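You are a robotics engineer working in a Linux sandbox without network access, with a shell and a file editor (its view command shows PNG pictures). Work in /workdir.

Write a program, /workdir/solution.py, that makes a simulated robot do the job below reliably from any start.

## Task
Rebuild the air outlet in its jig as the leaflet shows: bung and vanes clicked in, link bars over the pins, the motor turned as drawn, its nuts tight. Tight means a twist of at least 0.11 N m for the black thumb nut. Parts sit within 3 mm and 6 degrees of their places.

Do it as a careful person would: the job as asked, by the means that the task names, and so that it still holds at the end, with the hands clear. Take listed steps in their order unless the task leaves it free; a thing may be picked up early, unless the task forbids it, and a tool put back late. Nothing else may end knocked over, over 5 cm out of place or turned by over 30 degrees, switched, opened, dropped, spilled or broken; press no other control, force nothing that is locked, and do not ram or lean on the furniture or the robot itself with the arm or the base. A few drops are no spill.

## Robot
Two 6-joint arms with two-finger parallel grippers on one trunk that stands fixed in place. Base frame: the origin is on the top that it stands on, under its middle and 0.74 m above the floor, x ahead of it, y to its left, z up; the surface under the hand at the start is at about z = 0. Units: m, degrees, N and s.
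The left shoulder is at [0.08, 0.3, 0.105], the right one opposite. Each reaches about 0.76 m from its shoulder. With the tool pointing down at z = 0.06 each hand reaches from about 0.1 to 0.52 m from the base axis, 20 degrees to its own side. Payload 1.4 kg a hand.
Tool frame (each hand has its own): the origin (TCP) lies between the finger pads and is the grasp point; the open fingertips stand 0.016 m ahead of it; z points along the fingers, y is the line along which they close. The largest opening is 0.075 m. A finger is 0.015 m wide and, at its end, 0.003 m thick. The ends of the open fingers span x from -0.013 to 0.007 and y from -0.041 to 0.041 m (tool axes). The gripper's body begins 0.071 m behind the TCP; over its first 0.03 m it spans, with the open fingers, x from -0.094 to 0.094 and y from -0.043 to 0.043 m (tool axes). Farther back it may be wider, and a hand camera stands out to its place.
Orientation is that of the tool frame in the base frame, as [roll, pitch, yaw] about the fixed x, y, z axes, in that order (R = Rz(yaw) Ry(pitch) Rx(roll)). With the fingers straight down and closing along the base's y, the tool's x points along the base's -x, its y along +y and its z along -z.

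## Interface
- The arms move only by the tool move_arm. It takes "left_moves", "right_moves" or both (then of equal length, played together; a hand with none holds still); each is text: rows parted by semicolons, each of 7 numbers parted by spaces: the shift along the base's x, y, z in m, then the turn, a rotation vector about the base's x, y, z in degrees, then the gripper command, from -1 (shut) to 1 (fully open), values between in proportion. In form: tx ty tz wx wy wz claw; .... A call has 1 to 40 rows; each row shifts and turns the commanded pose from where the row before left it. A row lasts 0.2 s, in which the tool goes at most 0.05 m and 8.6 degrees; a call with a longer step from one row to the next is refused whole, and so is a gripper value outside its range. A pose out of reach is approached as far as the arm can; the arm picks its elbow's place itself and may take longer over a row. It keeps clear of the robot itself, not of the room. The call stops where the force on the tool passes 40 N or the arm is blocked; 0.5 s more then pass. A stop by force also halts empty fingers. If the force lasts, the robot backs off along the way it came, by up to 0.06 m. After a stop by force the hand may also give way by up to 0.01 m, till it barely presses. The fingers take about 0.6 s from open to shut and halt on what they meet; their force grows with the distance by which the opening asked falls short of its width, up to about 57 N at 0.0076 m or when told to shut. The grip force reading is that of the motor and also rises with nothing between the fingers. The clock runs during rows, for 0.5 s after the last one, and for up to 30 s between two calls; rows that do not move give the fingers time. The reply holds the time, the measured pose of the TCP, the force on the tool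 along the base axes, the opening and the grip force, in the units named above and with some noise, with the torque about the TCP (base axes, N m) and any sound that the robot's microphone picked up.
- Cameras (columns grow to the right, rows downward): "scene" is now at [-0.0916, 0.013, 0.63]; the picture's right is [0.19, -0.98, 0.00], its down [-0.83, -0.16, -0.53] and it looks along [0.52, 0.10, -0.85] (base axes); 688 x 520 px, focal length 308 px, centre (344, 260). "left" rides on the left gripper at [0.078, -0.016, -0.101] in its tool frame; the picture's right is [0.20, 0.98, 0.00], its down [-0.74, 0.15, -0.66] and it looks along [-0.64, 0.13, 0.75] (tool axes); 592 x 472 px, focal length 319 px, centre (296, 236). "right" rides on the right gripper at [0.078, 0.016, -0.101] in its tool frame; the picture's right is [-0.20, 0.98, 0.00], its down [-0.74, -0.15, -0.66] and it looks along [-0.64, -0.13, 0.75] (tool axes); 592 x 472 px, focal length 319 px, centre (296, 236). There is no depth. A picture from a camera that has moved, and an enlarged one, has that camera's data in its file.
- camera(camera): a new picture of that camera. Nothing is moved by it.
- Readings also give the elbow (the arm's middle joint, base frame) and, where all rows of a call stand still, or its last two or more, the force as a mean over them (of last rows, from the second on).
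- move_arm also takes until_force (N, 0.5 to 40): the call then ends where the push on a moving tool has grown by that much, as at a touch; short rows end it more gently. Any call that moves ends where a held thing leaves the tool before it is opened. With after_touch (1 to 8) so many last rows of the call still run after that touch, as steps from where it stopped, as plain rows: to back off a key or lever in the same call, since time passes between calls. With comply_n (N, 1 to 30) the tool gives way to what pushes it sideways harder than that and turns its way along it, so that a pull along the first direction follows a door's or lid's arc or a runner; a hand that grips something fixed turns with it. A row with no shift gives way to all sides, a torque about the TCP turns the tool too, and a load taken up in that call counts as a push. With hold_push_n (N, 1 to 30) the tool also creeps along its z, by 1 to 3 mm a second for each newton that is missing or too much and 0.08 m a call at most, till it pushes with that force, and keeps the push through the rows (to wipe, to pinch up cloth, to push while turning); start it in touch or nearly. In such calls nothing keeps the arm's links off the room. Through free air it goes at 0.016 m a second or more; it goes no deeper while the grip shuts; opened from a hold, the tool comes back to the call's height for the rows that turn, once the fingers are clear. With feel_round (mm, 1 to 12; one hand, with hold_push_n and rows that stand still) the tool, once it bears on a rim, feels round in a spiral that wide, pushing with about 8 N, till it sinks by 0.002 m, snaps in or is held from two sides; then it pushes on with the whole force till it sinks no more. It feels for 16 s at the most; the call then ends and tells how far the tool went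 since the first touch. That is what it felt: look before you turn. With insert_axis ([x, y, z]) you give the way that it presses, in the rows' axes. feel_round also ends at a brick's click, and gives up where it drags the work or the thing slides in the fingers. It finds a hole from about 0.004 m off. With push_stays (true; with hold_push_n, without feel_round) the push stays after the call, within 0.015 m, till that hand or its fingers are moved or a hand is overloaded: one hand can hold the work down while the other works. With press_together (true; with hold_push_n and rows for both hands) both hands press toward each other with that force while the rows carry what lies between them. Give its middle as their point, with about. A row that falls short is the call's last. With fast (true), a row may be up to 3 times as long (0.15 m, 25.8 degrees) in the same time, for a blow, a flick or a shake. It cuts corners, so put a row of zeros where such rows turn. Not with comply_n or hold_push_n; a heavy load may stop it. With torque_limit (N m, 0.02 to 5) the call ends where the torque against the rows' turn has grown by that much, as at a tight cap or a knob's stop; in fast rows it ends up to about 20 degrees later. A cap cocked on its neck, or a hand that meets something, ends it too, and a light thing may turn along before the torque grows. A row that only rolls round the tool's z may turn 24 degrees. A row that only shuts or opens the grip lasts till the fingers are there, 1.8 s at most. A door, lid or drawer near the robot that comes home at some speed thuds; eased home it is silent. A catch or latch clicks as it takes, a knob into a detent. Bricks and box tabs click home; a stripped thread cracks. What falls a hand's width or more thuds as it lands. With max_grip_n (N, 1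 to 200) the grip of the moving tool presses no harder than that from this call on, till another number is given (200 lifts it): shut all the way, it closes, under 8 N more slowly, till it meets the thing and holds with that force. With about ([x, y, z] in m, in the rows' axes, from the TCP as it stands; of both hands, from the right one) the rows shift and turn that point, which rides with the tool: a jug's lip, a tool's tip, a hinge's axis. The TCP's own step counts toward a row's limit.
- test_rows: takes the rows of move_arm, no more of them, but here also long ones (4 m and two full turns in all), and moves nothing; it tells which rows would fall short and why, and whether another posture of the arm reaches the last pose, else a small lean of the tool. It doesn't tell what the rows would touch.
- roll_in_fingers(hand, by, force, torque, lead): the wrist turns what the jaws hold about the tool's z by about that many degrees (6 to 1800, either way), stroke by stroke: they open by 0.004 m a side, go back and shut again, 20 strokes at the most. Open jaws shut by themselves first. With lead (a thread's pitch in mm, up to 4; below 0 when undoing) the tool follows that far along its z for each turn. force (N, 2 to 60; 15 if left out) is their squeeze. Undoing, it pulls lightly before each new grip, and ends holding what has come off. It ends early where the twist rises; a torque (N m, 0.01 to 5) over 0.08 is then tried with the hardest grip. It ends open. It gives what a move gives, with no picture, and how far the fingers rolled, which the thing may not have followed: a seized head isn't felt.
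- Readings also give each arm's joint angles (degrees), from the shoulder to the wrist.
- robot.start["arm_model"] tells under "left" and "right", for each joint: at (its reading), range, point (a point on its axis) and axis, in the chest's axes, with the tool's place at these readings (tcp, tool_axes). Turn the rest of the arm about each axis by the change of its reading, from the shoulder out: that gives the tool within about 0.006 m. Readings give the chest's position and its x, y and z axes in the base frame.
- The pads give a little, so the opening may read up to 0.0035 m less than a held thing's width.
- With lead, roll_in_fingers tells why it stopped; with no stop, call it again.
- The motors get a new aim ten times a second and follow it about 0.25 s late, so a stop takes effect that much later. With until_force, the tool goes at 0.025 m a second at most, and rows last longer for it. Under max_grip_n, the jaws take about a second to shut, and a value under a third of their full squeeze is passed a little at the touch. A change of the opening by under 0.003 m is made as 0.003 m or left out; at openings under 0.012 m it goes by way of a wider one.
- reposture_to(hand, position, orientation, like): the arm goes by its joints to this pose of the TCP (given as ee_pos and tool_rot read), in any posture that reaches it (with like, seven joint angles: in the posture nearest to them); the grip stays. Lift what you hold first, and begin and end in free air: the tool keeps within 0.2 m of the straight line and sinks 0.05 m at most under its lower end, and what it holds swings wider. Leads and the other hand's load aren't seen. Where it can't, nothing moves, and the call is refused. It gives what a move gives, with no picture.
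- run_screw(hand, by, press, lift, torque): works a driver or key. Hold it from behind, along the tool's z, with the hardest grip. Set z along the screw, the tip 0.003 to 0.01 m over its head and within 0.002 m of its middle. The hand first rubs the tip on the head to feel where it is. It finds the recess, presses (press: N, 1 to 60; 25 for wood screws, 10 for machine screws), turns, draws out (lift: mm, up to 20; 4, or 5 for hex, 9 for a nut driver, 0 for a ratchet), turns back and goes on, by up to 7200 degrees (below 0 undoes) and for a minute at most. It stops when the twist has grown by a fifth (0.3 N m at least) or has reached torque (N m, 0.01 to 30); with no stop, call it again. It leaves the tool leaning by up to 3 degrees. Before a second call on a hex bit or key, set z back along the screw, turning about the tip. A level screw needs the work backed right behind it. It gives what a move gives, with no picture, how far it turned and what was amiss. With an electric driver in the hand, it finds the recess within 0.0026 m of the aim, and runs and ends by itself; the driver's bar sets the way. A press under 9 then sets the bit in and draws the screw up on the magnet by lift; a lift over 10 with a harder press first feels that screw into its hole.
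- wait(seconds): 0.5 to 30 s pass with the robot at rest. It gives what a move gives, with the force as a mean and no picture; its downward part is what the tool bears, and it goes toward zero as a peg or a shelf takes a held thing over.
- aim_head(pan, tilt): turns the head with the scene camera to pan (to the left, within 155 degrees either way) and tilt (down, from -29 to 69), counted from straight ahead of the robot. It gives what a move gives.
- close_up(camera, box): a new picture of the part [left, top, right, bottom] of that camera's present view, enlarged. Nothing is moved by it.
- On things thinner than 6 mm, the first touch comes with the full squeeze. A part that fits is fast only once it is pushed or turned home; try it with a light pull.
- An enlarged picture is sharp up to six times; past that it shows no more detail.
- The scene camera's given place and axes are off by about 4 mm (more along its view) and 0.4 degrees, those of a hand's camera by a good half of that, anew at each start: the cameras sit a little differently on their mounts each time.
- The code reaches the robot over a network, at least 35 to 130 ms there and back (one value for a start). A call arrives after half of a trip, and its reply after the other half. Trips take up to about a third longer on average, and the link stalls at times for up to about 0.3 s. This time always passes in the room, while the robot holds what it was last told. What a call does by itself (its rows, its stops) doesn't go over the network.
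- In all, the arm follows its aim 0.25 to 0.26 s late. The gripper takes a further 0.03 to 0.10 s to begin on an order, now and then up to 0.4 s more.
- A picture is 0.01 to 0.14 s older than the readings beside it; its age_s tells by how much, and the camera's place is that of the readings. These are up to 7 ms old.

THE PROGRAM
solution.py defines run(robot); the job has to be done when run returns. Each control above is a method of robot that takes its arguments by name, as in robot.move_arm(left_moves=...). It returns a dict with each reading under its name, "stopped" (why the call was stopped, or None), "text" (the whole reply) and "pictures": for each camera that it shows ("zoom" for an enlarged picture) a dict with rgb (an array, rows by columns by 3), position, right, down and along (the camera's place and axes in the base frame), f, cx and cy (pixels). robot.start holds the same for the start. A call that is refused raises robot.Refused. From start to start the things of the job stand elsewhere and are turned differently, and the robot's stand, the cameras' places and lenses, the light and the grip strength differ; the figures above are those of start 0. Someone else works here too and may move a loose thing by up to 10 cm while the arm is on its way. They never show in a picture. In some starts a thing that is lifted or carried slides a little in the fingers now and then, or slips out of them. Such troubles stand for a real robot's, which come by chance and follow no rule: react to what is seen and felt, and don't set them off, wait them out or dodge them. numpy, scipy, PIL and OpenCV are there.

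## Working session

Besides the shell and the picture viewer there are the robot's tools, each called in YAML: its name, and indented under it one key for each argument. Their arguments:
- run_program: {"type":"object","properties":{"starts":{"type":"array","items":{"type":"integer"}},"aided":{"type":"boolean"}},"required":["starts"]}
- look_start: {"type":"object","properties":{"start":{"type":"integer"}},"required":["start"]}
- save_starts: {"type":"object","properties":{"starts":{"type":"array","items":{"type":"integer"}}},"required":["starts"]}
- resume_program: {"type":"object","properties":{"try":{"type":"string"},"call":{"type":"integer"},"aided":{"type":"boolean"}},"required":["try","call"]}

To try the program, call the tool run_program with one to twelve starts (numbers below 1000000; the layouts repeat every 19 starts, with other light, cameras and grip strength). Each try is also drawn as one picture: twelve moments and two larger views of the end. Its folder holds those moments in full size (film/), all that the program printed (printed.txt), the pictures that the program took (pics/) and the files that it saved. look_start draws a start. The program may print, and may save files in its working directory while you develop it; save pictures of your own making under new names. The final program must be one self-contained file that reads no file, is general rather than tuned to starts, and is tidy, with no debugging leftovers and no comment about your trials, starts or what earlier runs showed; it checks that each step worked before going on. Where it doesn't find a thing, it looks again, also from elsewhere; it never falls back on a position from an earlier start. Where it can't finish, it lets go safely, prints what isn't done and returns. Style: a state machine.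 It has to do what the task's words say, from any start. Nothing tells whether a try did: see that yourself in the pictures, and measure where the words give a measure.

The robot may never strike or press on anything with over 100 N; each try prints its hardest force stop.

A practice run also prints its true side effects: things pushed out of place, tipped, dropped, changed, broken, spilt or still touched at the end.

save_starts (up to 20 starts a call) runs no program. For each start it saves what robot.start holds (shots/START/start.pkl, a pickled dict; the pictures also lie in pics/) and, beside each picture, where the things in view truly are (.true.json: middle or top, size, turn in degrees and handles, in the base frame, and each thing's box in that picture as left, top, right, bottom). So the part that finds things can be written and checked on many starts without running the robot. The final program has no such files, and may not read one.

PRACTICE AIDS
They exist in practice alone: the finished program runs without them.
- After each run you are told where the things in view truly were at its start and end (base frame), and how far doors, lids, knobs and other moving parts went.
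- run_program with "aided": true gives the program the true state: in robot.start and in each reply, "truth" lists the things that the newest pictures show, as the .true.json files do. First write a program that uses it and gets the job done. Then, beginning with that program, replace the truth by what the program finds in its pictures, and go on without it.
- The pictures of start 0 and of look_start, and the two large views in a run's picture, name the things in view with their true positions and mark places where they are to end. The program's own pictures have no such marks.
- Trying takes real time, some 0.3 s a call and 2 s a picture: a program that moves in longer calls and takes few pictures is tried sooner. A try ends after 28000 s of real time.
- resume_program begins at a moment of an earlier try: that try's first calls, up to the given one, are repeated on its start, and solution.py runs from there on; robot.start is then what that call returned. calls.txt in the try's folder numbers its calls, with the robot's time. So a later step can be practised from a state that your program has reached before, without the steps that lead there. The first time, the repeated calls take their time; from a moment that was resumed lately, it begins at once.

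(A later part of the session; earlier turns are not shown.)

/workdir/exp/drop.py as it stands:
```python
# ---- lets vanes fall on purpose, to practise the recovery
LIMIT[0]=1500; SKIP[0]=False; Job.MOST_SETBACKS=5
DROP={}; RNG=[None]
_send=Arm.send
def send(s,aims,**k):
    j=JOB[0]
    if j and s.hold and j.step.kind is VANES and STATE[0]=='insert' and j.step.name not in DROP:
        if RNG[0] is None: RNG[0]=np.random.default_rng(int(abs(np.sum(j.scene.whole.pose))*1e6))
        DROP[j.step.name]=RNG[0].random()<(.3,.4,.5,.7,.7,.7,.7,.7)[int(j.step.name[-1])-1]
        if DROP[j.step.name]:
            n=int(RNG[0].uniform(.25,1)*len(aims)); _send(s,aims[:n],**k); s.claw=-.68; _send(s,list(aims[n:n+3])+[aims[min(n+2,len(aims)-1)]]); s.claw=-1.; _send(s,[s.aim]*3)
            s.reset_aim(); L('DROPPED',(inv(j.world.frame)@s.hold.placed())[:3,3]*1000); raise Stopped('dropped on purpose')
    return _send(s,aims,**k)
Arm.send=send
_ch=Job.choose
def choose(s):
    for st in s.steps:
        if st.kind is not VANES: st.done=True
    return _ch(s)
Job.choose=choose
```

run_program:
  starts: [0,1,2,3,4,5,6,7,8,9,10,11]
  aided: true

```text
start 0: the program ran to its end; ended at 734 s after 190 calls; force stops 0; side effects: none; picture: runs/034_start0/film.png
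truly, at the start (base frame, m): link bar middle [0.384, 0.477, 0.021], turned -112.0 degrees; link bar middle [0.43, 0.459, 0.021], turned -112.0 degrees; swing motor middle [0.371, -0.34, 0.019], turned -14.0 degrees; air vane middle [0.475, 0.282, 0.042], turned -95.0 degrees; air vane middle [0.471, 0.242, 0.042], turned -95.0 degrees; air vane middle [0.467, 0.202, 0.042], turned -95.0 degrees; air vane middle [0.464, 0.162, 0.042], turned -95.0 degrees; air vane middle [0.434, -0.113, 0.042], turned -96.0 degrees; air vane middle [0.43, -0.153, 0.042], turned -96.0 degrees; air vane middle [0.426, -0.193, 0.042], turned -96.0 degrees; air vane middle [0.422, -0.233, 0.042], turned -96.0 degrees; black thumb nut middle [0.236, -0.189, 0.009], turned -10.0 degrees; black thumb nut middle [0.506, -0.105, 0.009], turned 124.0 degrees; drain bung middle [0.521, -0.312, 0.013], turned 178.0 degrees; motor board middle [0.402, -0.36, 0.01], turned -90.0 degrees; vane board middle [0.473, 0.222, 0.01], turned -95.0 degrees
truly, at the end (base frame, m): link bar middle [0.384, 0.477, 0.021], turned -112.0 degrees; link bar middle [0.43, 0.459, 0.021], turned -112.0 degrees; swing motor middle [0.371, -0.34, 0.019], turned -14.0 degrees; air vane middle [0.314, 0.22, 0.044], turned -90.0 degrees; air vane middle [0.314, 0.182, 0.044], turned -90.0 degrees; air vane middle [0.42, 0.2, 0.024], turned -94.0 degrees; air vane middle [0.465, 0.162, 0.042], turned -96.0 degrees; air vane middle [0.434, -0.113, 0.042], turned -96.0 degrees; air vane middle [0.43, -0.153, 0.042], turned -96.0 degrees; air vane middle [0.426, -0.193, 0.042], turned -96.0 degrees; air vane middle [0.422, -0.233, 0.042], turned -96.0 degrees; black thumb nut middle [0.236, -0.189, 0.009], turned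 -10.0 degrees; black thumb nut middle [0.506, -0.105, 0.009], turned 124.0 degrees; drain bung middle [0.521, -0.312, 0.013], turned 178.0 degrees; motor board middle [0.402, -0.36, 0.01], turned -90.0 degrees; vane board middle [0.432, -0.173, 0.01], turned -96.0 degrees
vane 3, insert: dropped on purpose
vane 3, plan: no hand can bring it to its place
CUT OFF in vane 3
calls 190 real 1505

start 1: the program ran to its end; ended at 527 s after 196 calls; force stops 0; side effects: none; picture: runs/034_start1/film.png
truly, at the start (base frame, m): link bar middle [0.233, 0.342, 0.021], turned -70.0 degrees; link bar middle [0.281, 0.359, 0.021], turned -70.0 degrees; swing motor middle [0.397, -0.396, 0.011], turned 163.0 degrees; air vane middle [0.394, 0.11, 0.042], turned -103.0 degrees; air vane middle [0.385, 0.071, 0.042], turned -103.0 degrees; air vane middle [0.376, 0.032, 0.042], turned -103.0 degrees; air vane middle [0.368, -0.007, 0.042], turned -103.0 degrees; air vane middle [0.4, -0.19, 0.042], turned -73.0 degrees; air vane middle [0.412, -0.228, 0.042], turned -73.0 degrees; air vane middle [0.424, -0.266, 0.042], turned -73.0 degrees; air vane middle [0.436, -0.304, 0.042], turned -73.0 degrees; black thumb nut middle [0.38, -0.542, 0.009], turned -173.0 degrees; black thumb nut middle [0.53, -0.315, 0.009], turned -64.0 degrees; drain bung middle [0.201, -0.367, 0.013], turned 72.0 degrees; motor board middle [0.293, -0.42, 0.01], turned -90.0 degrees; link board middle [0.257, 0.35, 0.009], turned -70.0 degrees
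truly, at the end (base frame, m): link bar middle [0.233, 0.342, 0.021], turned -70.0 degrees; link bar middle [0.281, 0.359, 0.021], turned -70.0 degrees; swing motor middle [0.397, -0.396, 0.011], turned 163.0 degrees; air vane middle [0.264, 0.121, 0.044], turned -91.0 degrees; air vane middle [0.264, 0.082, 0.044], turned -90.0 degrees; air vane middle [0.264, 0.044, 0.044], turned -90.0 degrees; air vane middle [0.264, 0.006, 0.044], turned -90.0 degrees; air vane middle [0.426, 0.016, 0.007], turned -30.0 degrees; air vane middle [0.412, -0.228, 0.042], turned -73.0 degrees; air vane middle [0.424, -0.266, 0.042], turned -73.0 degrees; air vane middle [0.436, -0.304, 0.042], turned -73.0 degrees; black thumb nut middle [0.38, -0.542, 0.009], turned -173.0 degrees; black thumb nut middle [0.53, -0.315, 0.009], turned -64.0 degrees; drain bung middle [0.201, -0.367, 0.013], turned 72.0 degrees; link board middle [0.257, 0.35, 0.009], turned -70.0 degrees; motor board middle [0.293, -0.42, 0.01], turned -90.0 degrees
vane 5, insert: dropped on purpose
vane 5: it is not where it was
vane 5, plan: no hand can bring it to its place
vane 5, plan: no hand can bring it to its place
vane 5, plan: no hand can bring it to its place
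vane 5, plan: no hand can bring it to its place
Not done: vane 5, vane 6, vane 7, vane 8
calls 196 real 1110

start 2: the program crashed; ended at 264 s after 151 calls; force stops 0; side effects: w outlet was pushed out of place; w outlet vane2 is still touched; picture: runs/034_start2/film.png
truly, at the start (base frame, m): link bar middle [0.279, 0.398, 0.021], turned -56.0 degrees; link bar middle [0.321, 0.426, 0.021], turned -56.0 degrees; swing motor middle [0.16, -0.157, 0.011], turned -91.0 degrees; air vane middle [0.418, 0.224, 0.042], turned -80.0 degrees; air vane middle [0.425, 0.185, 0.042], turned -80.0 degrees; air vane middle [0.432, 0.146, 0.042], turned -80.0 degrees; air vane middle [0.44, 0.106, 0.042], turned -80.0 degrees; air vane middle [0.419, -0.053, 0.042], turned -89.0 degrees; air vane middle [0.42, -0.093, 0.042], turned -89.0 degrees; air vane middle [0.421, -0.133, 0.042], turned -89.0 degrees; air vane middle [0.421, -0.173, 0.042], turned -89.0 degrees; black thumb nut middle [0.521, -0.294, 0.009], turned -72.0 degrees; black thumb nut middle [0.396, -0.255, 0.009], turned 112.0 degrees; drain bung middle [0.249, -0.381, 0.021], turned -78.0 degrees; vane board middle [0.433, 0.166, 0.01], turned -80.0 degrees; link board middle [0.3, 0.412, 0.009], turned -56.0 degrees
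truly, at the end (base frame, m): link bar middle [0.279, 0.398, 0.021], turned -56.0 degrees; link bar middle [0.321, 0.426, 0.021], turned -56.0 degrees; swing motor middle [0.16, -0.157, 0.011], turned -91.0 degrees; air vane middle [0.316, 0.22, 0.067], turned -86.0 degrees; air vane middle [0.319, 0.182, 0.066], turned -86.0 degrees; air vane middle [0.322, 0.144, 0.064], turned -86.0 degrees; air vane middle [0.323, 0.034, 0.042], turned 79.0 degrees; air vane middle [0.454, -0.011, 0.007], turned 76.0 degrees; air vane middle [0.463, -0.067, 0.012], turned -18.0 degrees; air vane middle [0.473, -0.132, 0.032], turned -88.0 degrees; air vane middle [0.479, -0.172, 0.028], turned -89.0 degrees; black thumb nut middle [0.521, -0.294, 0.009], turned -72.0 degrees; black thumb nut middle [0.396, -0.255, 0.009], turned 112.0 degrees; drain bung middle [0.249, -0.381, 0.021], turned -78.0 degrees; outlet frame middle [0.333, 0.056, 0.039], turned -86.0 degrees; vane board middle [0.434, 0.165, 0.01], turned -79.0 degrees
vane 4, insert: dropped on purpose
vane 4, insert: the frame is not seen
vane 4, insert: the frame is not seen
vane 4, plan: no hand can bring it to its place
Traceback (most recent call last):
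  File "solution.py", line 2469, in run
    j.run()
    ~~~~~^^
  File "solution.py", line 1877, in run
    state = getattr(self, state.name.lower())()
  File "solution.py", line 2451, in g
    try: r=f(s)
           ~^^^
  File "solution.py", line 2297, in recover
    there = self.aside() < 0.012 and not self.move.taker
            ~~~~~~~~~~^^
  File "solution.py", line 2145, in aside
    return np.linalg.norm((self.hold.placed() - self.move.put)[:2, 3])
                                                ^^^^^^^^^^^^^
AttributeError: 'NoneType' object has no attribute 'put'

start 3: the program ran to its end; ended at 302 s after 165 calls; force stops 0; side effects: none; picture: runs/034_start3/film.png
truly, at the start (base frame, m): link bar middle [0.211, 0.393, 0.021], turned -68.0 degrees; link bar middle [0.258, 0.412, 0.021], turned -68.0 degrees; swing motor middle [0.46, -0.383, 0.011], turned 118.0 degrees; air vane middle [0.434, 0.252, 0.042], turned -83.0 degrees; air vane middle [0.439, 0.212, 0.042], turned -83.0 degrees; air vane middle [0.443, 0.172, 0.042], turned -83.0 degrees; air vane middle [0.448, 0.132, 0.042], turned -83.0 degrees; air vane middle [0.439, -0.135, 0.042], turned -90.0 degrees; air vane middle [0.439, -0.175, 0.042], turned -90.0 degrees; air vane middle [0.439, -0.215, 0.042], turned -90.0 degrees; air vane middle [0.439, -0.255, 0.042], turned -90.0 degrees; black thumb nut middle [0.506, -0.269, 0.009], turned -146.0 degrees; black thumb nut middle [0.149, -0.205, 0.009], turned -110.0 degrees; drain bung middle [0.401, -0.055, 0.013], turned -26.0 degrees; motor board middle [0.343, -0.37, 0.01], turned -90.0 degrees; vane board middle [0.443, -0.195, 0.01], turned -90.0 degrees
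truly, at the end (base frame, m): link bar middle [0.211, 0.393, 0.021], turned -68.0 degrees; link bar middle [0.258, 0.412, 0.021], turned -68.0 degrees; swing motor middle [0.46, -0.383, 0.011], turned 118.0 degrees; air vane middle [0.311, 0.169, 0.054], turned -89.0 degrees; air vane middle [0.312, 0.131, 0.053], turned -89.0 degrees; air vane middle [0.388, 0.18, 0.006], turned 155.0 degrees; air vane middle [0.449, 0.133, 0.042], turned -86.0 degrees; air vane middle [0.439, -0.135, 0.042], turned -90.0 degrees; air vane middle [0.439, -0.175, 0.042], turned -90.0 degrees; air vane middle [0.439, -0.215, 0.042], turned -90.0 degrees; air vane middle [0.439, -0.255, 0.042], turned -90.0 degrees; black thumb nut middle [0.506, -0.269, 0.009], turned -146.0 degrees; black thumb nut middle [0.149, -0.205, 0.009], turned -110.0 degrees; drain bung middle [0.401, -0.055, 0.013], turned -26.0 degrees; motor board middle [0.343, -0.37, 0.01], turned -90.0 degrees; link board middle [0.235, 0.403, 0.009], turned -68.0 degrees
vane 3, insert: dropped on purpose
vane 3, press: it stands 0 mm over its seat and 45 mm beside it
vane 3, insert: the frame is not seen
vane 3, insert: the frame is not seen
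vane 3, insert: the frame is not seen
Not done: vane 3, vane 4, vane 5, vane 6, vane 7, vane 8
calls 165 real 507

start 4: the program ran to its end; ended at 572 s after 269 calls; force stops 0; side effects: none; picture: runs/034_start4/film.png
truly, at the start (base frame, m): link bar middle [0.224, 0.211, 0.021], turned -122.0 degrees; link bar middle [0.267, 0.185, 0.021], turned -122.0 degrees; swing motor middle [0.437, -0.704, 0.011], turned 132.0 degrees; air vane middle [0.43, 0.088, 0.042], turned -87.0 degrees; air vane middle [0.432, 0.048, 0.042], turned -87.0 degrees; air vane middle [0.434, 0.008, 0.042], turned -87.0 degrees; air vane middle [0.436, -0.032, 0.042], turned -87.0 degrees; air vane middle [0.424, -0.238, 0.042], turned -97.0 degrees; air vane middle [0.419, -0.277, 0.042], turned -97.0 degrees; air vane middle [0.415, -0.317, 0.042], turned -97.0 degrees; air vane middle [0.41, -0.357, 0.042], turned -97.0 degrees; black thumb nut middle [0.231, -0.483, 0.009], turned 150.0 degrees; black thumb nut middle [0.085, -0.586, 0.009], turned 59.0 degrees; drain bung middle [0.523, -0.46, 0.013], turned -63.0 degrees; vane board middle [0.421, -0.298, 0.01], turned -97.0 degrees; outlet frame middle [0.318, -0.195, 0.022], turned -90.0 degrees
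truly, at the end (base frame, m): link bar middle [0.224, 0.211, 0.021], turned -122.0 degrees; link bar middle [0.267, 0.185, 0.021], turned -122.0 degrees; swing motor middle [0.437, -0.704, 0.011], turned 132.0 degrees; air vane middle [0.314, -0.03, 0.044], turned -90.0 degrees; air vane middle [0.314, -0.068, 0.044], turned -90.0 degrees; air vane middle [0.314, -0.106, 0.044], turned -90.0 degrees; air vane middle [0.314, -0.144, 0.044], turned -90.0 degrees; air vane middle [0.314, -0.198, 0.044], turned -90.0 degrees; air vane middle [0.314, -0.236, 0.044], turned -89.0 degrees; air vane middle [0.314, -0.274, 0.044], turned -90.0 degrees; air vane middle [0.314, -0.312, 0.044], turned -90.0 degrees; black thumb nut middle [0.231, -0.483, 0.009], turned 150.0 degrees; drain bung middle [0.523, -0.46, 0.013], turned -63.0 degrees; outlet frame middle [0.318, -0.195, 0.022], turned -90.0 degrees; link board middle [0.245, 0.198, 0.009], turned -122.0 degrees; vane board middle [0.422, -0.298, 0.01], turned -97.0 degrees
vane 4, insert: dropped on purpose
vane 6, insert: dropped on purpose
vane 6, feel: stopped in row 7 (right hand): the held thing left the tool; the commanded pose is now the measured one
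vane 7, insert: dropped on purpose
The outlet is rebuilt.
calls 269 real 1022

start 5: the program ran to its end; ended at 460 s after 205 calls; force stops 0; side effects: none; picture: runs/034_start5/film.png
truly, at the start (base frame, m): link bar middle [0.306, 0.484, 0.021], turned -71.0 degrees; link bar middle [0.353, 0.5, 0.021], turned -71.0 degrees; swing motor middle [0.456, -0.262, 0.011], turned 32.0 degrees; air vane middle [0.384, 0.352, 0.042], turned -72.0 degrees; air vane middle [0.396, 0.314, 0.042], turned -72.0 degrees; air vane middle [0.408, 0.275, 0.042], turned -72.0 degrees; air vane middle [0.42, 0.237, 0.042], turned -72.0 degrees; air vane middle [0.391, 0.043, 0.042], turned -83.0 degrees; air vane middle [0.396, 0.004, 0.042], turned -83.0 degrees; air vane middle [0.402, -0.036, 0.042], turned -83.0 degrees; air vane middle [0.407, -0.076, 0.042], turned -83.0 degrees; black thumb nut middle [0.157, 0.035, 0.009], turned -89.0 degrees; black thumb nut middle [0.095, -0.018, 0.009], turned -157.0 degrees; drain bung middle [0.463, -0.134, 0.013], turned 147.0 degrees; vane board middle [0.406, 0.296, 0.01], turned -72.0 degrees; motor board middle [0.293, -0.27, 0.01], turned -90.0 degrees
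truly, at the end (base frame, m): link bar middle [0.306, 0.484, 0.021], turned -71.0 degrees; link bar middle [0.353, 0.5, 0.021], turned -71.0 degrees; swing motor middle [0.456, -0.262, 0.011], turned 32.0 degrees; air vane middle [0.254, 0.27, 0.054], turned -88.0 degrees; air vane middle [0.255, 0.232, 0.054], turned -88.0 degrees; air vane middle [0.256, 0.194, 0.053], turned -88.0 degrees; air vane middle [0.381, 0.218, 0.007], turned -155.0 degrees; air vane middle [0.391, 0.043, 0.042], turned -83.0 degrees; air vane middle [0.396, 0.004, 0.042], turned -83.0 degrees; air vane middle [0.402, -0.036, 0.042], turned -83.0 degrees; air vane middle [0.407, -0.076, 0.042], turned -83.0 degrees; black thumb nut middle [0.157, 0.035, 0.009], turned -89.0 degrees; black thumb nut middle [0.095, -0.018, 0.009], turned -157.0 degrees; drain bung middle [0.463, -0.134, 0.013], turned 147.0 degrees; motor board middle [0.293, -0.27, 0.01], turned -90.0 degrees; vane board middle [0.408, 0.296, 0.01], turned -72.0 degrees
vane 4, insert: dropped on purpose
vane 4, press: it stands 2 mm over its seat and 45 mm beside it
vane 4, insert: the frame is not seen
vane 4, insert: the frame is not seen
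vane 4, insert: the frame is not seen
Not done: vane 4, vane 5, vane 6, vane 7, vane 8
calls 205 real 706

start 6: the program ran to its end; ended at 563 s after 303 calls; force stops 0; side effects: none; picture: runs/034_start6/film.png
truly, at the start (base frame, m): link bar middle [0.323, 0.397, 0.021], turned -79.0 degrees; link bar middle [0.372, 0.406, 0.021], turned -79.0 degrees; swing motor middle [0.152, -0.381, 0.011], turned 113.0 degrees; air vane middle [0.42, 0.205, 0.042], turned -83.0 degrees; air vane middle [0.425, 0.165, 0.042], turned -83.0 degrees; air vane middle [0.43, 0.126, 0.042], turned -83.0 degrees; air vane middle [0.435, 0.086, 0.042], turned -83.0 degrees; air vane middle [0.447, -0.122, 0.042], turned -88.0 degrees; air vane middle [0.448, -0.162, 0.042], turned -88.0 degrees; air vane middle [0.449, -0.202, 0.042], turned -88.0 degrees; air vane middle [0.45, -0.242, 0.042], turned -88.0 degrees; black thumb nut middle [0.291, -0.435, 0.017], turned -101.0 degrees; black thumb nut middle [0.531, -0.398, 0.009], turned -64.0 degrees; drain bung middle [0.18, -0.197, 0.013], turned -155.0 degrees; motor board middle [0.343, -0.37, 0.01], turned -90.0 degrees; link board middle [0.347, 0.401, 0.009], turned -79.0 degrees
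truly, at the end (base frame, m): link bar middle [0.323, 0.397, 0.021], turned -79.0 degrees; link bar middle [0.372, 0.406, 0.021], turned -79.0 degrees; swing motor middle [0.152, -0.381, 0.011], turned 113.0 degrees; air vane middle [0.314, 0.132, 0.045], turned -90.0 degrees; air vane middle [0.314, 0.094, 0.046], turned -90.0 degrees; air vane middle [0.314, 0.056, 0.047], turned -90.0 degrees; air vane middle [0.314, 0.018, 0.048], turned -90.0 degrees; air vane middle [0.313, -0.036, 0.049], turned -90.0 degrees; air vane middle [0.289, -0.093, 0.034], turned -126.0 degrees; air vane middle [0.449, -0.202, 0.042], turned -89.0 degrees; air vane middle [0.45, -0.242, 0.042], turned -89.0 degrees; black thumb nut middle [0.291, -0.435, 0.017], turned -101.0 degrees; black thumb nut middle [0.531, -0.398, 0.009], turned -64.0 degrees; drain bung middle [0.18, -0.197, 0.013], turned -155.0 degrees; motor board middle [0.343, -0.37, 0.01], turned -90.0 degrees; link board middle [0.347, 0.401, 0.009], turned -79.0 degrees
vane 2, insert: dropped on purpose
vane 4, insert: dropped on purpose
vane 5, insert: dropped on purpose
vane 6, insert: dropped on purpose
vane 6, insert: the frame is not seen
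vane 6, insert: the frame is not seen
vane 6, insert: the frame is not seen
vane 6, insert: the frame is not seen
Not done: vane 6, vane 7, vane 8
calls 303 real 932

start 7: the program ran to its end; ended at 666 s after 312 calls; force stops 0; side effects: none; picture: runs/034_start7/film.png
truly, at the start (base frame, m): link bar middle [0.299, 0.346, 0.021], turned -93.0 degrees; link bar middle [0.349, 0.344, 0.021], turned -93.0 degrees; swing motor middle [0.129, -0.45, 0.011], turned -1.0 degrees; air vane middle [0.412, 0.22, 0.042], turned -79.0 degrees; air vane middle [0.419, 0.181, 0.042], turned -79.0 degrees; air vane middle [0.426, 0.141, 0.042], turned -79.0 degrees; air vane middle [0.434, 0.102, 0.042], turned -79.0 degrees; air vane middle [0.479, -0.035, 0.042], turned -105.0 degrees; air vane middle [0.469, -0.074, 0.042], turned -105.0 degrees; air vane middle [0.458, -0.112, 0.042], turned -105.0 degrees; air vane middle [0.448, -0.151, 0.042], turned -105.0 degrees; black thumb nut middle [0.469, -0.29, 0.009], turned -141.0 degrees; black thumb nut middle [0.267, -0.265, 0.009], turned -39.0 degrees; drain bung middle [0.505, -0.243, 0.013], turned -88.0 degrees; link board middle [0.324, 0.345, 0.009], turned -93.0 degrees; motor board middle [0.343, -0.37, 0.01], turned -90.0 degrees
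truly, at the end (base frame, m): link bar middle [0.299, 0.346, 0.021], turned -93.0 degrees; link bar middle [0.349, 0.344, 0.021], turned -93.0 degrees; air vane middle [0.312, 0.13, 0.048], turned -90.0 degrees; air vane middle [0.313, 0.092, 0.049], turned -90.0 degrees; air vane middle [0.313, 0.054, 0.05], turned -91.0 degrees; air vane middle [0.313, 0.016, 0.051], turned -90.0 degrees; air vane middle [0.314, -0.038, 0.052], turned -90.0 degrees; air vane middle [0.3, -0.094, 0.037], turned -163.0 degrees; air vane middle [0.459, -0.112, 0.042], turned -105.0 degrees; air vane middle [0.448, -0.15, 0.042], turned -105.0 degrees; black thumb nut middle [0.469, -0.29, 0.009], turned -141.0 degrees; black thumb nut middle [0.267, -0.265, 0.009], turned -39.0 degrees; drain bung middle [0.505, -0.243, 0.013], turned -88.0 degrees; link board middle [0.324, 0.345, 0.009], turned -93.0 degrees; motor board middle [0.343, -0.37, 0.01], turned -90.0 degrees; vane board middle [0.428, 0.162, 0.01], turned -79.0 degrees
vane 3, insert: dropped on purpose
vane 4, insert: dropped on purpose
vane 5, insert: dropped on purpose
vane 5: it is not where it was
vane 6, insert: dropped on purpose
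vane 6, insert: stopped in row 8 (left hand): the held thing left the tool; the commanded pose is now the measured one
vane 6, insert: the frame is not seen
vane 6, insert: the frame is not seen
vane 6, insert: the frame is not seen
Not done: vane 6, vane 7, vane 8
calls 312 real 1122

start 8: the program ran to its end; ended at 778 s after 222 calls; force stops 0; side effects: none; picture: runs/034_start8/film.png
truly, at the start (base frame, m): link bar middle [0.23, 0.424, 0.021], turned -111.0 degrees; link bar middle [0.277, 0.406, 0.021], turned -111.0 degrees; swing motor middle [0.183, -0.276, 0.011], turned -40.0 degrees; air vane middle [0.484, 0.26, 0.042], turned -85.0 degrees; air vane middle [0.488, 0.22, 0.042], turned -85.0 degrees; air vane middle [0.491, 0.181, 0.042], turned -85.0 degrees; air vane middle [0.495, 0.141, 0.042], turned -85.0 degrees; air vane middle [0.44, -0.034, 0.042], turned -65.0 degrees; air vane middle [0.456, -0.071, 0.042], turned -65.0 degrees; air vane middle [0.473, -0.107, 0.042], turned -65.0 degrees; air vane middle [0.49, -0.143, 0.042], turned -65.0 degrees; black thumb nut middle [0.466, -0.294, 0.009], turned -172.0 degrees; black thumb nut middle [0.243, -0.395, 0.009], turned -148.0 degrees; drain bung middle [0.416, -0.217, 0.013], turned -50.0 degrees; motor board middle [0.343, -0.37, 0.01], turned -90.0 degrees; vane board middle [0.493, 0.201, 0.01], turned -85.0 degrees
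truly, at the end (base frame, m): link bar middle [0.23, 0.424, 0.021], turned -111.0 degrees; link bar middle [0.277, 0.406, 0.021], turned -111.0 degrees; swing motor middle [0.183, -0.276, 0.011], turned -40.0 degrees; air vane middle [0.314, 0.17, 0.044], turned -90.0 degrees; air vane middle [0.314, 0.132, 0.044], turned -90.0 degrees; air vane middle [0.428, 0.14, 0.024], turned -84.0 degrees; air vane middle [0.495, 0.141, 0.042], turned -85.0 degrees; air vane middle [0.44, -0.034, 0.042], turned -65.0 degrees; air vane middle [0.456, -0.071, 0.042], turned -65.0 degrees; air vane middle [0.473, -0.107, 0.042], turned -65.0 degrees; air vane middle [0.49, -0.143, 0.042], turned -65.0 degrees; black thumb nut middle [0.466, -0.294, 0.009], turned -172.0 degrees; black thumb nut middle [0.243, -0.395, 0.009], turned -148.0 degrees; drain bung middle [0.416, -0.217, 0.013], turned -50.0 degrees; link board middle [0.254, 0.415, 0.009], turned -111.0 degrees; motor board middle [0.343, -0.37, 0.01], turned -90.0 degrees
vane 1, insert: dropped on purpose
vane 2, insert: dropped on purpose
vane 3, insert: dropped on purpose
CUT OFF in vane 3
calls 222 real 1509

start 9: the program ran to its end; ended at 707 s after 212 calls; force stops 0; side effects: none; picture: runs/034_start9/film.png
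truly, at the start (base frame, m): link bar middle [0.342, 0.396, 0.021], turned -79.0 degrees; link bar middle [0.392, 0.406, 0.021], turned -79.0 degrees; swing motor middle [0.59, -0.401, 0.011], turned 32.0 degrees; air vane middle [0.43, 0.206, 0.042], turned -78.0 degrees; air vane middle [0.438, 0.167, 0.042], turned -78.0 degrees; air vane middle [0.446, 0.128, 0.042], turned -78.0 degrees; air vane middle [0.454, 0.089, 0.042], turned -78.0 degrees; air vane middle [0.412, -0.045, 0.042], turned -76.0 degrees; air vane middle [0.422, -0.083, 0.042], turned -76.0 degrees; air vane middle [0.432, -0.122, 0.042], turned -76.0 degrees; air vane middle [0.442, -0.161, 0.042], turned -76.0 degrees; black thumb nut middle [0.468, -0.276, 0.009], turned 58.0 degrees; black thumb nut middle [0.249, -0.31, 0.009], turned -93.0 degrees; drain bung middle [0.58, -0.258, 0.013], turned 73.0 degrees; motor board middle [0.343, -0.37, 0.01], turned -90.0 degrees; link board middle [0.367, 0.401, 0.009], turned -79.0 degrees
truly, at the end (base frame, m): link bar middle [0.342, 0.396, 0.021], turned -79.0 degrees; link bar middle [0.392, 0.406, 0.021], turned -79.0 degrees; swing motor middle [0.59, -0.401, 0.011], turned 32.0 degrees; air vane middle [0.314, 0.17, 0.044], turned -90.0 degrees; air vane middle [0.314, 0.132, 0.044], turned -90.0 degrees; air vane middle [0.314, 0.094, 0.044], turned -90.0 degrees; air vane middle [0.314, 0.056, 0.044], turned -90.0 degrees; air vane middle [0.385, -0.054, 0.015], turned 15.0 degrees; air vane middle [0.422, -0.084, 0.042], turned -76.0 degrees; air vane middle [0.432, -0.122, 0.042], turned -76.0 degrees; air vane middle [0.442, -0.161, 0.042], turned -76.0 degrees; black thumb nut middle [0.468, -0.276, 0.009], turned 58.0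 degrees; black thumb nut middle [0.249, -0.31, 0.009], turned -93.0 degrees; drain bung middle [0.58, -0.258, 0.013], turned 73.0 degrees; link board middle [0.367, 0.401, 0.009], turned -79.0 degrees; motor board middle [0.343, -0.37, 0.01], turned -90.0 degrees
vane 5, insert: dropped on purpose
CUT OFF in vane 5
calls 212 real 1504

start 10: the program ran to its end; ended at 1018 s after 434 calls; force stops 0; side effects: none; picture: runs/034_start10/film.png
truly, at the start (base frame, m): link bar middle [0.187, 0.46, 0.021], turned -118.0 degrees; link bar middle [0.231, 0.437, 0.021], turned -118.0 degrees; swing motor middle [0.166, -0.253, 0.011], turned 0.0 degrees; air vane middle [0.424, 0.373, 0.042], turned -87.0 degrees; air vane middle [0.426, 0.333, 0.042], turned -87.0 degrees; air vane middle [0.428, 0.293, 0.042], turned -87.0 degrees; air vane middle [0.431, 0.253, 0.042], turned -87.0 degrees; air vane middle [0.454, 0.018, 0.042], turned -83.0 degrees; air vane middle [0.459, -0.022, 0.042], turned -83.0 degrees; air vane middle [0.463, -0.062, 0.042], turned -83.0 degrees; air vane middle [0.468, -0.101, 0.042], turned -83.0 degrees; black thumb nut middle [0.451, -0.284, 0.017], turned 102.0 degrees; black thumb nut middle [0.551, -0.093, 0.009], turned -78.0 degrees; vane board middle [0.431, 0.313, 0.01], turned -87.0 degrees; motor board middle [0.396, -0.285, 0.01], turned -86.0 degrees; outlet frame middle [0.318, 0.105, 0.022], turned -90.0 degrees
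truly, at the end (base frame, m): link bar middle [0.187, 0.46, 0.021], turned -118.0 degrees; link bar middle [0.231, 0.437, 0.021], turned -118.0 degrees; swing motor middle [0.166, -0.253, 0.011], turned 0.0 degrees; air vane middle [0.314, 0.27, 0.044], turned -90.0 degrees; air vane middle [0.314, 0.232, 0.044], turned -90.0 degrees; air vane middle [0.314, 0.194, 0.044], turned -90.0 degrees; air vane middle [0.314, 0.156, 0.044], turned -90.0 degrees; air vane middle [0.314, 0.102, 0.044], turned -90.0 degrees; air vane middle [0.314, 0.064, 0.044], turned -90.0 degrees; air vane middle [0.402, -0.108, 0.004], turned 102.0 degrees; air vane middle [0.469, -0.101, 0.042], turned -80.0 degrees; black thumb nut middle [0.451, -0.284, 0.017], turned 102.0 degrees; black thumb nut middle [0.551, -0.093, 0.009], turned -78.0 degrees; drain bung middle [0.216, -0.36, 0.013], turned 107.0 degrees; vane board middle [0.465, -0.041, 0.01], turned -83.0 degrees; outlet frame middle [0.318, 0.105, 0.022], turned -90.0 degrees
vane 1, insert: dropped on purpose
vane 3, insert: dropped on purpose
vane 4, insert: dropped on purpose
vane 5, insert: dropped on purpose
vane 6, insert: dropped on purpose
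vane 7, insert: dropped on purpose
CUT OFF in vane 7
calls 434 real 1505

start 11: the program ran to its end; ended at 560 s after 282 calls; force stops 0; side effects: none; picture: runs/034_start11/film.png
truly, at the start (base frame, m): link bar middle [0.234, 0.343, 0.021], turned -74.0 degrees; link bar middle [0.282, 0.357, 0.021], turned -74.0 degrees; swing motor middle [0.307, -0.333, 0.016], turned -39.0 degrees; air vane middle [0.372, 0.1, 0.042], turned -83.0 degrees; air vane middle [0.376, 0.061, 0.042], turned -83.0 degrees; air vane middle [0.381, 0.021, 0.042], turned -83.0 degrees; air vane middle [0.385, -0.019, 0.042], turned -83.0 degrees; air vane middle [0.397, -0.204, 0.042], turned -84.0 degrees; air vane middle [0.401, -0.244, 0.042], turned -84.0 degrees; air vane middle [0.405, -0.284, 0.042], turned -84.0 degrees; air vane middle [0.409, -0.323, 0.042], turned -84.0 degrees; black thumb nut middle [0.091, -0.428, 0.009], turned -4.0 degrees; black thumb nut middle [0.425, -0.549, 0.009], turned -36.0 degrees; drain bung middle [0.404, -0.462, 0.013], turned -21.0 degrees; vane board middle [0.407, -0.263, 0.01], turned -84.0 degrees; link board middle [0.258, 0.35, 0.009], turned -74.0 degrees
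truly, at the end (base frame, m): link bar middle [0.234, 0.343, 0.021], turned -74.0 degrees; link bar middle [0.282, 0.357, 0.021], turned -74.0 degrees; swing motor middle [0.307, -0.333, 0.016], turned -39.0 degrees; air vane middle [0.264, 0.12, 0.044], turned -90.0 degrees; air vane middle [0.264, 0.082, 0.044], turned -90.0 degrees; air vane middle [0.264, 0.044, 0.044], turned -90.0 degrees; air vane middle [0.264, 0.006, 0.044], turned -90.0 degrees; air vane middle [0.264, -0.048, 0.044], turned -90.0 degrees; air vane middle [0.264, -0.086, 0.044], turned -90.0 degrees; air vane middle [0.45, -0.17, 0.007], turned 38.0 degrees; air vane middle [0.409, -0.323, 0.042], turned -84.0 degrees; black thumb nut middle [0.091, -0.428, 0.009], turned -4.0 degrees; black thumb nut middle [0.425, -0.549, 0.009], turned -36.0 degrees; drain bung middle [0.404, -0.462, 0.013], turned -21.0 degrees; link board middle [0.258, 0.35, 0.009], turned -74.0 degrees; motor board middle [0.293, -0.42, 0.01], turned -90.0 degrees
vane 3, insert: dropped on purpose
vane 4, insert: dropped on purpose
vane 6, insert: dropped on purpose
vane 7, insert: dropped on purpose
vane 7, plan: no hand can bring it to its place
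vane 7, plan: no hand can bring it to its place
vane 7, plan: no hand can bring it to its place
vane 7, plan: no hand can bring it to its place
Not done: vane 7, vane 8
calls 282 real 843
```

```bash
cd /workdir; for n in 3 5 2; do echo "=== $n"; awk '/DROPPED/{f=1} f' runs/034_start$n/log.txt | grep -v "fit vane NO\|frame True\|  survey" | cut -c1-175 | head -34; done
```

```text
=== 3
 103 DROPPED [ 6.5 90.8 94.4]
 103   SETBACK Stopped('dropped on purpose')
 103 vane 3 recover t188 real299 left off [ 6.5  1.8 73.4] [-0.4  0.1  0. ] F[ 0.2  0.8 -0.4] gap 0.0
 104 vane 3 choose t189 real300 left F[-0.2  0.2 -0.1] gap 20.0
 104 vane 3 plan t189 real300 left F[-0.2  0.2 -0.1] gap 20.0
 104   move left final w3 cost 1.2 to [321.4  93.7  21. ] lean 20>20
 104 vane 3 pick t189 real301 left F[-0.2  0.2 -0.1] gap 20.0
 107    fit vane OK sup 0.95 n161 col 0.67 sh 0.33 at [317.9 131.6  42.9] yaw -0 up 1.00 moved [ 0.4 37.9 -0.8  0.  -0.  -0.2] n036
 107 vane 3 plan t193 real306 left F[ 2.6 -1.8  1.6] gap 34.1
 107   move left final w3 cost 1.9 to [321.4  93.7  21. ] lean 20>20
 107 vane 3 pick t193 real306 left F[ 2.6 -1.8  1.6] gap 34.1
 110    fit vane OK sup 0.86 n147 col 0.61 sh 0.45 at [317.1 131.   43.6] yaw -0 up 1.00 moved [-0.8 -0.5  0.6  0.2 -0.1 -0.1] n037
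 111       steer [-0.1  1.4  0.6] F[ 0.1 -0.8  1.3] gap 34.1
 112    fit vane OK sup 0.99 n212 col 0.62 sh 0.44 at [317.6 131.1  44.2] yaw -0 up 1.00 moved [ 0.5  0.1  0.6 -0.1  0.2  0.1] n038
 113       steer [ 0.1 -0.4 -0.4] F[-0.1 -1.1  2.3] gap 34.1
 115       steer [-2.5  2.1 -7.1] off [-3.  39.8 13.2] [ 0.9  1.1 -0.2] F[ 0.6 -0.1 -5.8] gap 2.5
 115 vane 3 insert t206 real323 left off [-3.  39.8 13.2] [ 0.9  1.1 -0.2] F[ 0.6 -0.1 -5.8] gap 2.5
 118    frame False 0.47 n144 m0.22 tcp moved [0. 0. 0.] [0. 0. 0.] n039
 118    held 0.93/0.73 0.93/0.73 0.95/0.73 shift [ 0.1 -2.2 -0.3] [-3.3 -0.1 -0.7] n040
 119       steer [-1.5 31.2  1.5] off [-2.5 35.2 16. ] [5.1 1.3 0.7] F[-1.9 17.3  1.7] gap 3.9
 120    held 0.78/0.80 0.80/0.80 shift [ 0.1 -1.8  0. ] [-2.4  0.1 -1. ] n041
 122       steer [ 0.2 30.4 12.9] off [-0.1 35.2 27.6] [6.2 0.3 0.5] F[0.1 4.  1.6] gap 4.2
 124       steer [ 1.3 28.8  6.8] off [ 1.2 33.4 30.4] [6.  0.2 0.4] F[0.2 2.7 0. ] gap 3.9
 126       steer [-1.1 32.   5.3] off [-1.3 37.1 20.1] [6.5 0.2 0.4] F[-0.3  4.6  1.7] gap 4.9
 127       steer [-4.3 34.4  6.9] off [-4.8 39.8  9.2] [6.8 0.6 0.7] F[ 0.1 13.6  6.4] gap 6.0
 128       press 4 off [-4.4 42.8  3. ] [6.9 0.7 0.9] F[-0.2  4.9  3.6] gap 6.4
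 128 vane 3 press t231 real367 left off [-4.4 42.8  3. ] [6.9 0.7 0.9] F[-0.2  4.9  3.6] gap 6.4
 129       press 5 off [-4.  44.4  1.8] [7.  0.8 1.1] F[ 2.4  3.2 12.2] gap 6.4
 130       press 9 off [-3.9 45.2  0.2] [6.8 1.1 1. ] F[ 2.1  3.8 15.3] gap 6.5
 131       press 13 off [-4.5 46.  -1.4] [6.8 1.3 0.9] F[ 1.1  4.5 19. ] gap 6.8
 132       press 17 off [-6.1 47.4 -3.6] [7.2 1.6 0.9] F[ 2.4  3.6 22.9] gap 6.8
 133       press 21 off [-6.8 48.3 -5.7] [7.5 2.  0.8] F[ 3.9  2.1 25.8] gap 6.8
 134       press 25 off [-7.4 48.9 -6.1] [7.7 2.2 0.8] F[ 2.2  2.2 29.3] gap 6.8
 135       press 29 off [-8.  49.4 -6.2] [7.8 2.3 0.8] F[ 2.5  2.6 32.3] gap 6.8
=== 5
 122 DROPPED [ 4.3 51.6 94. ]
 122   SETBACK Stopped('dropped on purpose')
 122 vane 4 recover t217 real357 left off [ 4.3  0.6 73. ] [-0.1  0.2 -0.8] F[-0.8  0.3 -0.3] gap 0.0
 123 vane 4 choose t218 real357 left F[-0.1  1.   0.2] gap 19.9
 123 vane 4 plan t218 real357 left F[-0.1  1.   0.2] gap 19.9
 123   move left final w3 cost 0.8 to [276.4 161.9  21. ] lean 20>20
 123 vane 4 pick t218 real358 left F[-0.1  1.   0.2] gap 19.9
 126    fit vane OK sup 0.97 n142 col 0.72 sh 0.42 at [273.3 199.5  43.7] yaw -0 up 1.00 moved [ 0.9 37.6 -0.1  0.1 -0.2 -0.2] n044
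 126 vane 4 plan t222 real363 left F[ 2.7 -1.2  2.8] gap 33.9
 126   move left final w3 cost 1.7 to [276.4 161.9  21. ] lean 20>20
 126 vane 4 pick t222 real363 left F[ 2.7 -1.2  2.8] gap 33.9
 129    fit vane OK sup 0.94 n165 col 0.57 sh 0.44 at [272.9 199.4  43.5] yaw -0 up 1.00 moved [-0.4 -0.1 -0.1  0.1  0.1 -0.1] n045
 130       steer [-1.6  0.9 -1.1] F[-0.5 -1.1  1.8] gap 33.9
 131    fit vane OK sup 0.97 n206 col 0.51 sh 0.44 at [272.8 199.3  44. ] yaw -0 up 1.00 moved [-0.1 -0.1  0.5 -0.1  0.   0.1] n046
 132       steer [ 0.7 -1.4 -1.1] F[ 0.3 -1.6  2.2] gap 33.9
 134       steer [-2.5  3.3 -5.4] off [-2.8 41.2 14.7] [ 1.6  1.  -0.2] F[ 0.2 -0.5 -6.1] gap 2.4
 134 vane 4 insert t235 real377 left off [-2.8 41.2 14.7] [ 1.6  1.  -0.2] F[ 0.2 -0.5 -6.1] gap 2.4
 137    frame False 0.31 n103 m0.06 tcp moved [0. 0. 0.] [0. 0. 0.] n047
 137    held 0.73/0.62 0.93/0.70 0.96/0.70 shift [ 6.3 -2.1 -4.3] [-3.7 -6.1 -0.5] n048
 139       steer [-4.2 31.6  3.9] off [-4.  37.8 18.8] [ 7.3 -0.2  0.5] F[0.1 2.8 0.4] gap 3.8
 140    frame False 0.32 n99 m0.07 tcp moved [0. 0. 0.] [0. 0. 0.] n049
 140    held 0.81/0.73 0.80/0.73 shift [ 0.1 -2.7 -0.4] [-3.5  0.1 -0.5] n050
 143       steer [-5.8 30.4 10. ] off [-6.3 36.  24.7] [6.4 0.5 1.3] F[2.5 3.9 0.9] gap 4.6
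 145       steer [-4.2 28.1  5.6] off [-4.6 33.5 29.3] [6.1 0.4 1.4] F[0.2 3.8 0.9] gap 3.8
 147       steer [-7.5 31.3  6.9] off [-8.4 37.2 21.6] [6.8 0.9 1.6] F[1.  4.  0.6] gap 4.6
 148       steer [-9.5 33.   7. ] off [-10.6  39.4   9.4] [7.3 1.2 1.5] F[ 1.3 12.4  6.3] gap 5.9
 149       press 4 off [-9.9 42.4  7. ] [7.6 1.1 1.8] F[0.6 3.1 3.1] gap 5.9
 149 vane 4 feel t266 real432 left off [-9.9 42.4  7. ] [7.6 1.1 1.8] F[0.6 3.1 3.1] gap 5.9
 150       steer [-7.  33.8 -0. ] off [-8.2 40.3  7.3] [7.6 1.3 1.2] F[-0.9 17.4  2.1] gap 5.9
 151       steer [-6.6 31.3 -0.1] off [-7.7 40.   7.6] [7.5 1.2 1.1] F[ 0.2 13.7  3.5] gap 5.9
 152       steer [-8.  30.8  0.5] off [-6.7 39.4  8.5] [7.4 1.1 1. ] F[-0.3 15.6  2.5] gap 5.9
 153       steer [-6.2 31.7  1.4] off [-4.8 37.9 10.4] [7.3 0.8 1. ] F[-0.1 17.5  2.1] gap 5.9
 154       steer [-5.5 33.2  0.8] off [-4.1 37.3 11.6] [7.3 0.9 1. ] F[-0.5 18.2  1.9] gap 5.6
 155       steer [-3.4 33.3  0.3] off [-4.2 37.5 12.3] [7.4 0.9 1. ] F[ 1.1 18.   2. ] gap 5.6
=== 2
 125 DROPPED [ 3.5 48.5 74. ]
 125   SETBACK Stopped('dropped on purpose')
 125 vane 4 recover t212 real330 left off [ 3.5 -2.5 53. ] [-0.2 -0.2 -0. ] F[-0.3 -0.6  2.1] gap 0.0
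 126 vane 4 choose t213 real330 left F[-0.9  0.6 -0.8] gap 20.0
 126 vane 4 plan t213 real330 left F[-0.9  0.6 -0.8] gap 20.0
 126   move left final w3 cost 1.8 to [319.5  96.8  21. ] lean 25>25
 126 vane 4 pick t213 real331 left F[-0.9  0.6 -0.8] gap 20.0
 129    fit vane OK sup 0.97 n152 col 0.81 sh 0.50 at [315.9 133.8  43.7] yaw -1 up 1.00 moved [ 0.1 36.9 -0.   0.  -0.1 -0.4] n036
 129 vane 4 plan t217 real336 left F[ 2.6 -1.6  2.2] gap 34.0
 129   move left final w56 cost 10.1 to [319.5  96.8  21. ] lean 0>0
 129 vane 4 pick t217 real345 left F[ 2.6 -1.6  2.2] gap 34.0
 132    fit vane OK sup 0.90 n220 col 0.66 sh 0.45 at [315.2 134.8  44. ] yaw -1 up 1.00 moved [-0.9  1.   0.2 -0.1  0.4  0.1] n037
 133       steer [-0.6 -0.5 -1.1] F[ 0.1 -0.6  1.8] gap 65.9
 134    fit vane OK sup 0.98 n181 col 0.67 sh 0.34 at [315.4 134.9  43.3] yaw -1 up 1.00 moved [ 0.2  0.2 -0.7  0.3  0.1  0. ] n038
 135       steer [ 0.2  0.3 -1.5] F[-0.6  0.6  1.9] gap 65.9
 137       steer [-1.2  0.8 -8.9] off [-1.9 39.3 10.5] [ 0.8  1.2 -0.2] F[ 1.7 -1.1 -6.5] gap 54.8
 137 vane 4 insert t236 real364 left off [-1.9 39.3 10.5] [ 0.8  1.2 -0.2] F[ 1.7 -1.1 -6.5] gap 54.8
 140    frame False 0.14 n43 m0.05 tcp moved [0. 0. 0.] [0. 0. 0.] n039
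 140    held 0.90/0.89 0.89/0.89 0.89/0.89 shift [-0.1  0.8  0.9] [-2.7 -0.1 -2.1] n040
 142       steer [ 8.5 34.4  5.4] off [ 9.5 39.4 20.6] [ 7.5 -2.   3.5] F[-1.   1.2 -1.8] gap 54.5
 143    frame False 0.22 n53 m0.07 tcp moved [0. 0. 0.] [0. 0. 0.] n041
 143    held 0.88/0.87 0.88/0.88 shift [ 0.3 -2.7 -0.3] [-5.5 -0.3  0.2] n042
 144    frame False 0.34 n113 m0.09 tcp moved [0. 0. 0.] [0. 0. 0.] n043
 144   SETBACK Setback('the frame is not seen')
 144 vane 4 recover t248 real391 left off [10.1 36.8 20.1] [ 2.1 -2.5  3.5] F[-1.   1.2 -1.8] gap 54.5
 144 vane 4 plan t248 real391 left off [10.1 36.8 20.1] [ 2.1 -2.5  3.5] F[-1.   1.2 -1.8] gap 54.5
 144   move left final w56 cost 10.7 to [319.5  96.8  21. ] lean 0>0
 144 vane 4 insert t248 real402 left off [10.1 36.8 20.1] [ 2.1 -2.5  3.5] F[-1.   1.2 -1.8] gap 54.5
 147    frame False 0.47 n68 m0.22 tcp moved [0. 0. 0.] [0. 0. 0.] n044
 147    held 0.90/0.86 0.90/0.86 0.90/0.86 shift [ 0.2 -1.3  0. ] [-3.4 -0.3  1. ] n045
 149       steer [ 5.5 35.2  6.5] off [ 5.6 39.9 21.8] [ 7.3 -0.7  3. ] F[-0.4  1.9 -1.9] gap 54.8
 150    frame False 0.18 n34 m0.16 tcp moved [0. 0. 0.] [0. 0. 0.] n046
 150    held 0.90/0.83 0.90/0.83 shift [ 0.1 -2.2 -0.3] [-4.8 -0.   0.7] n047
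 151    frame False 0.25 n84 m0.23 tcp moved [0. 0. 0.] [0. 0. 0.] n048
```

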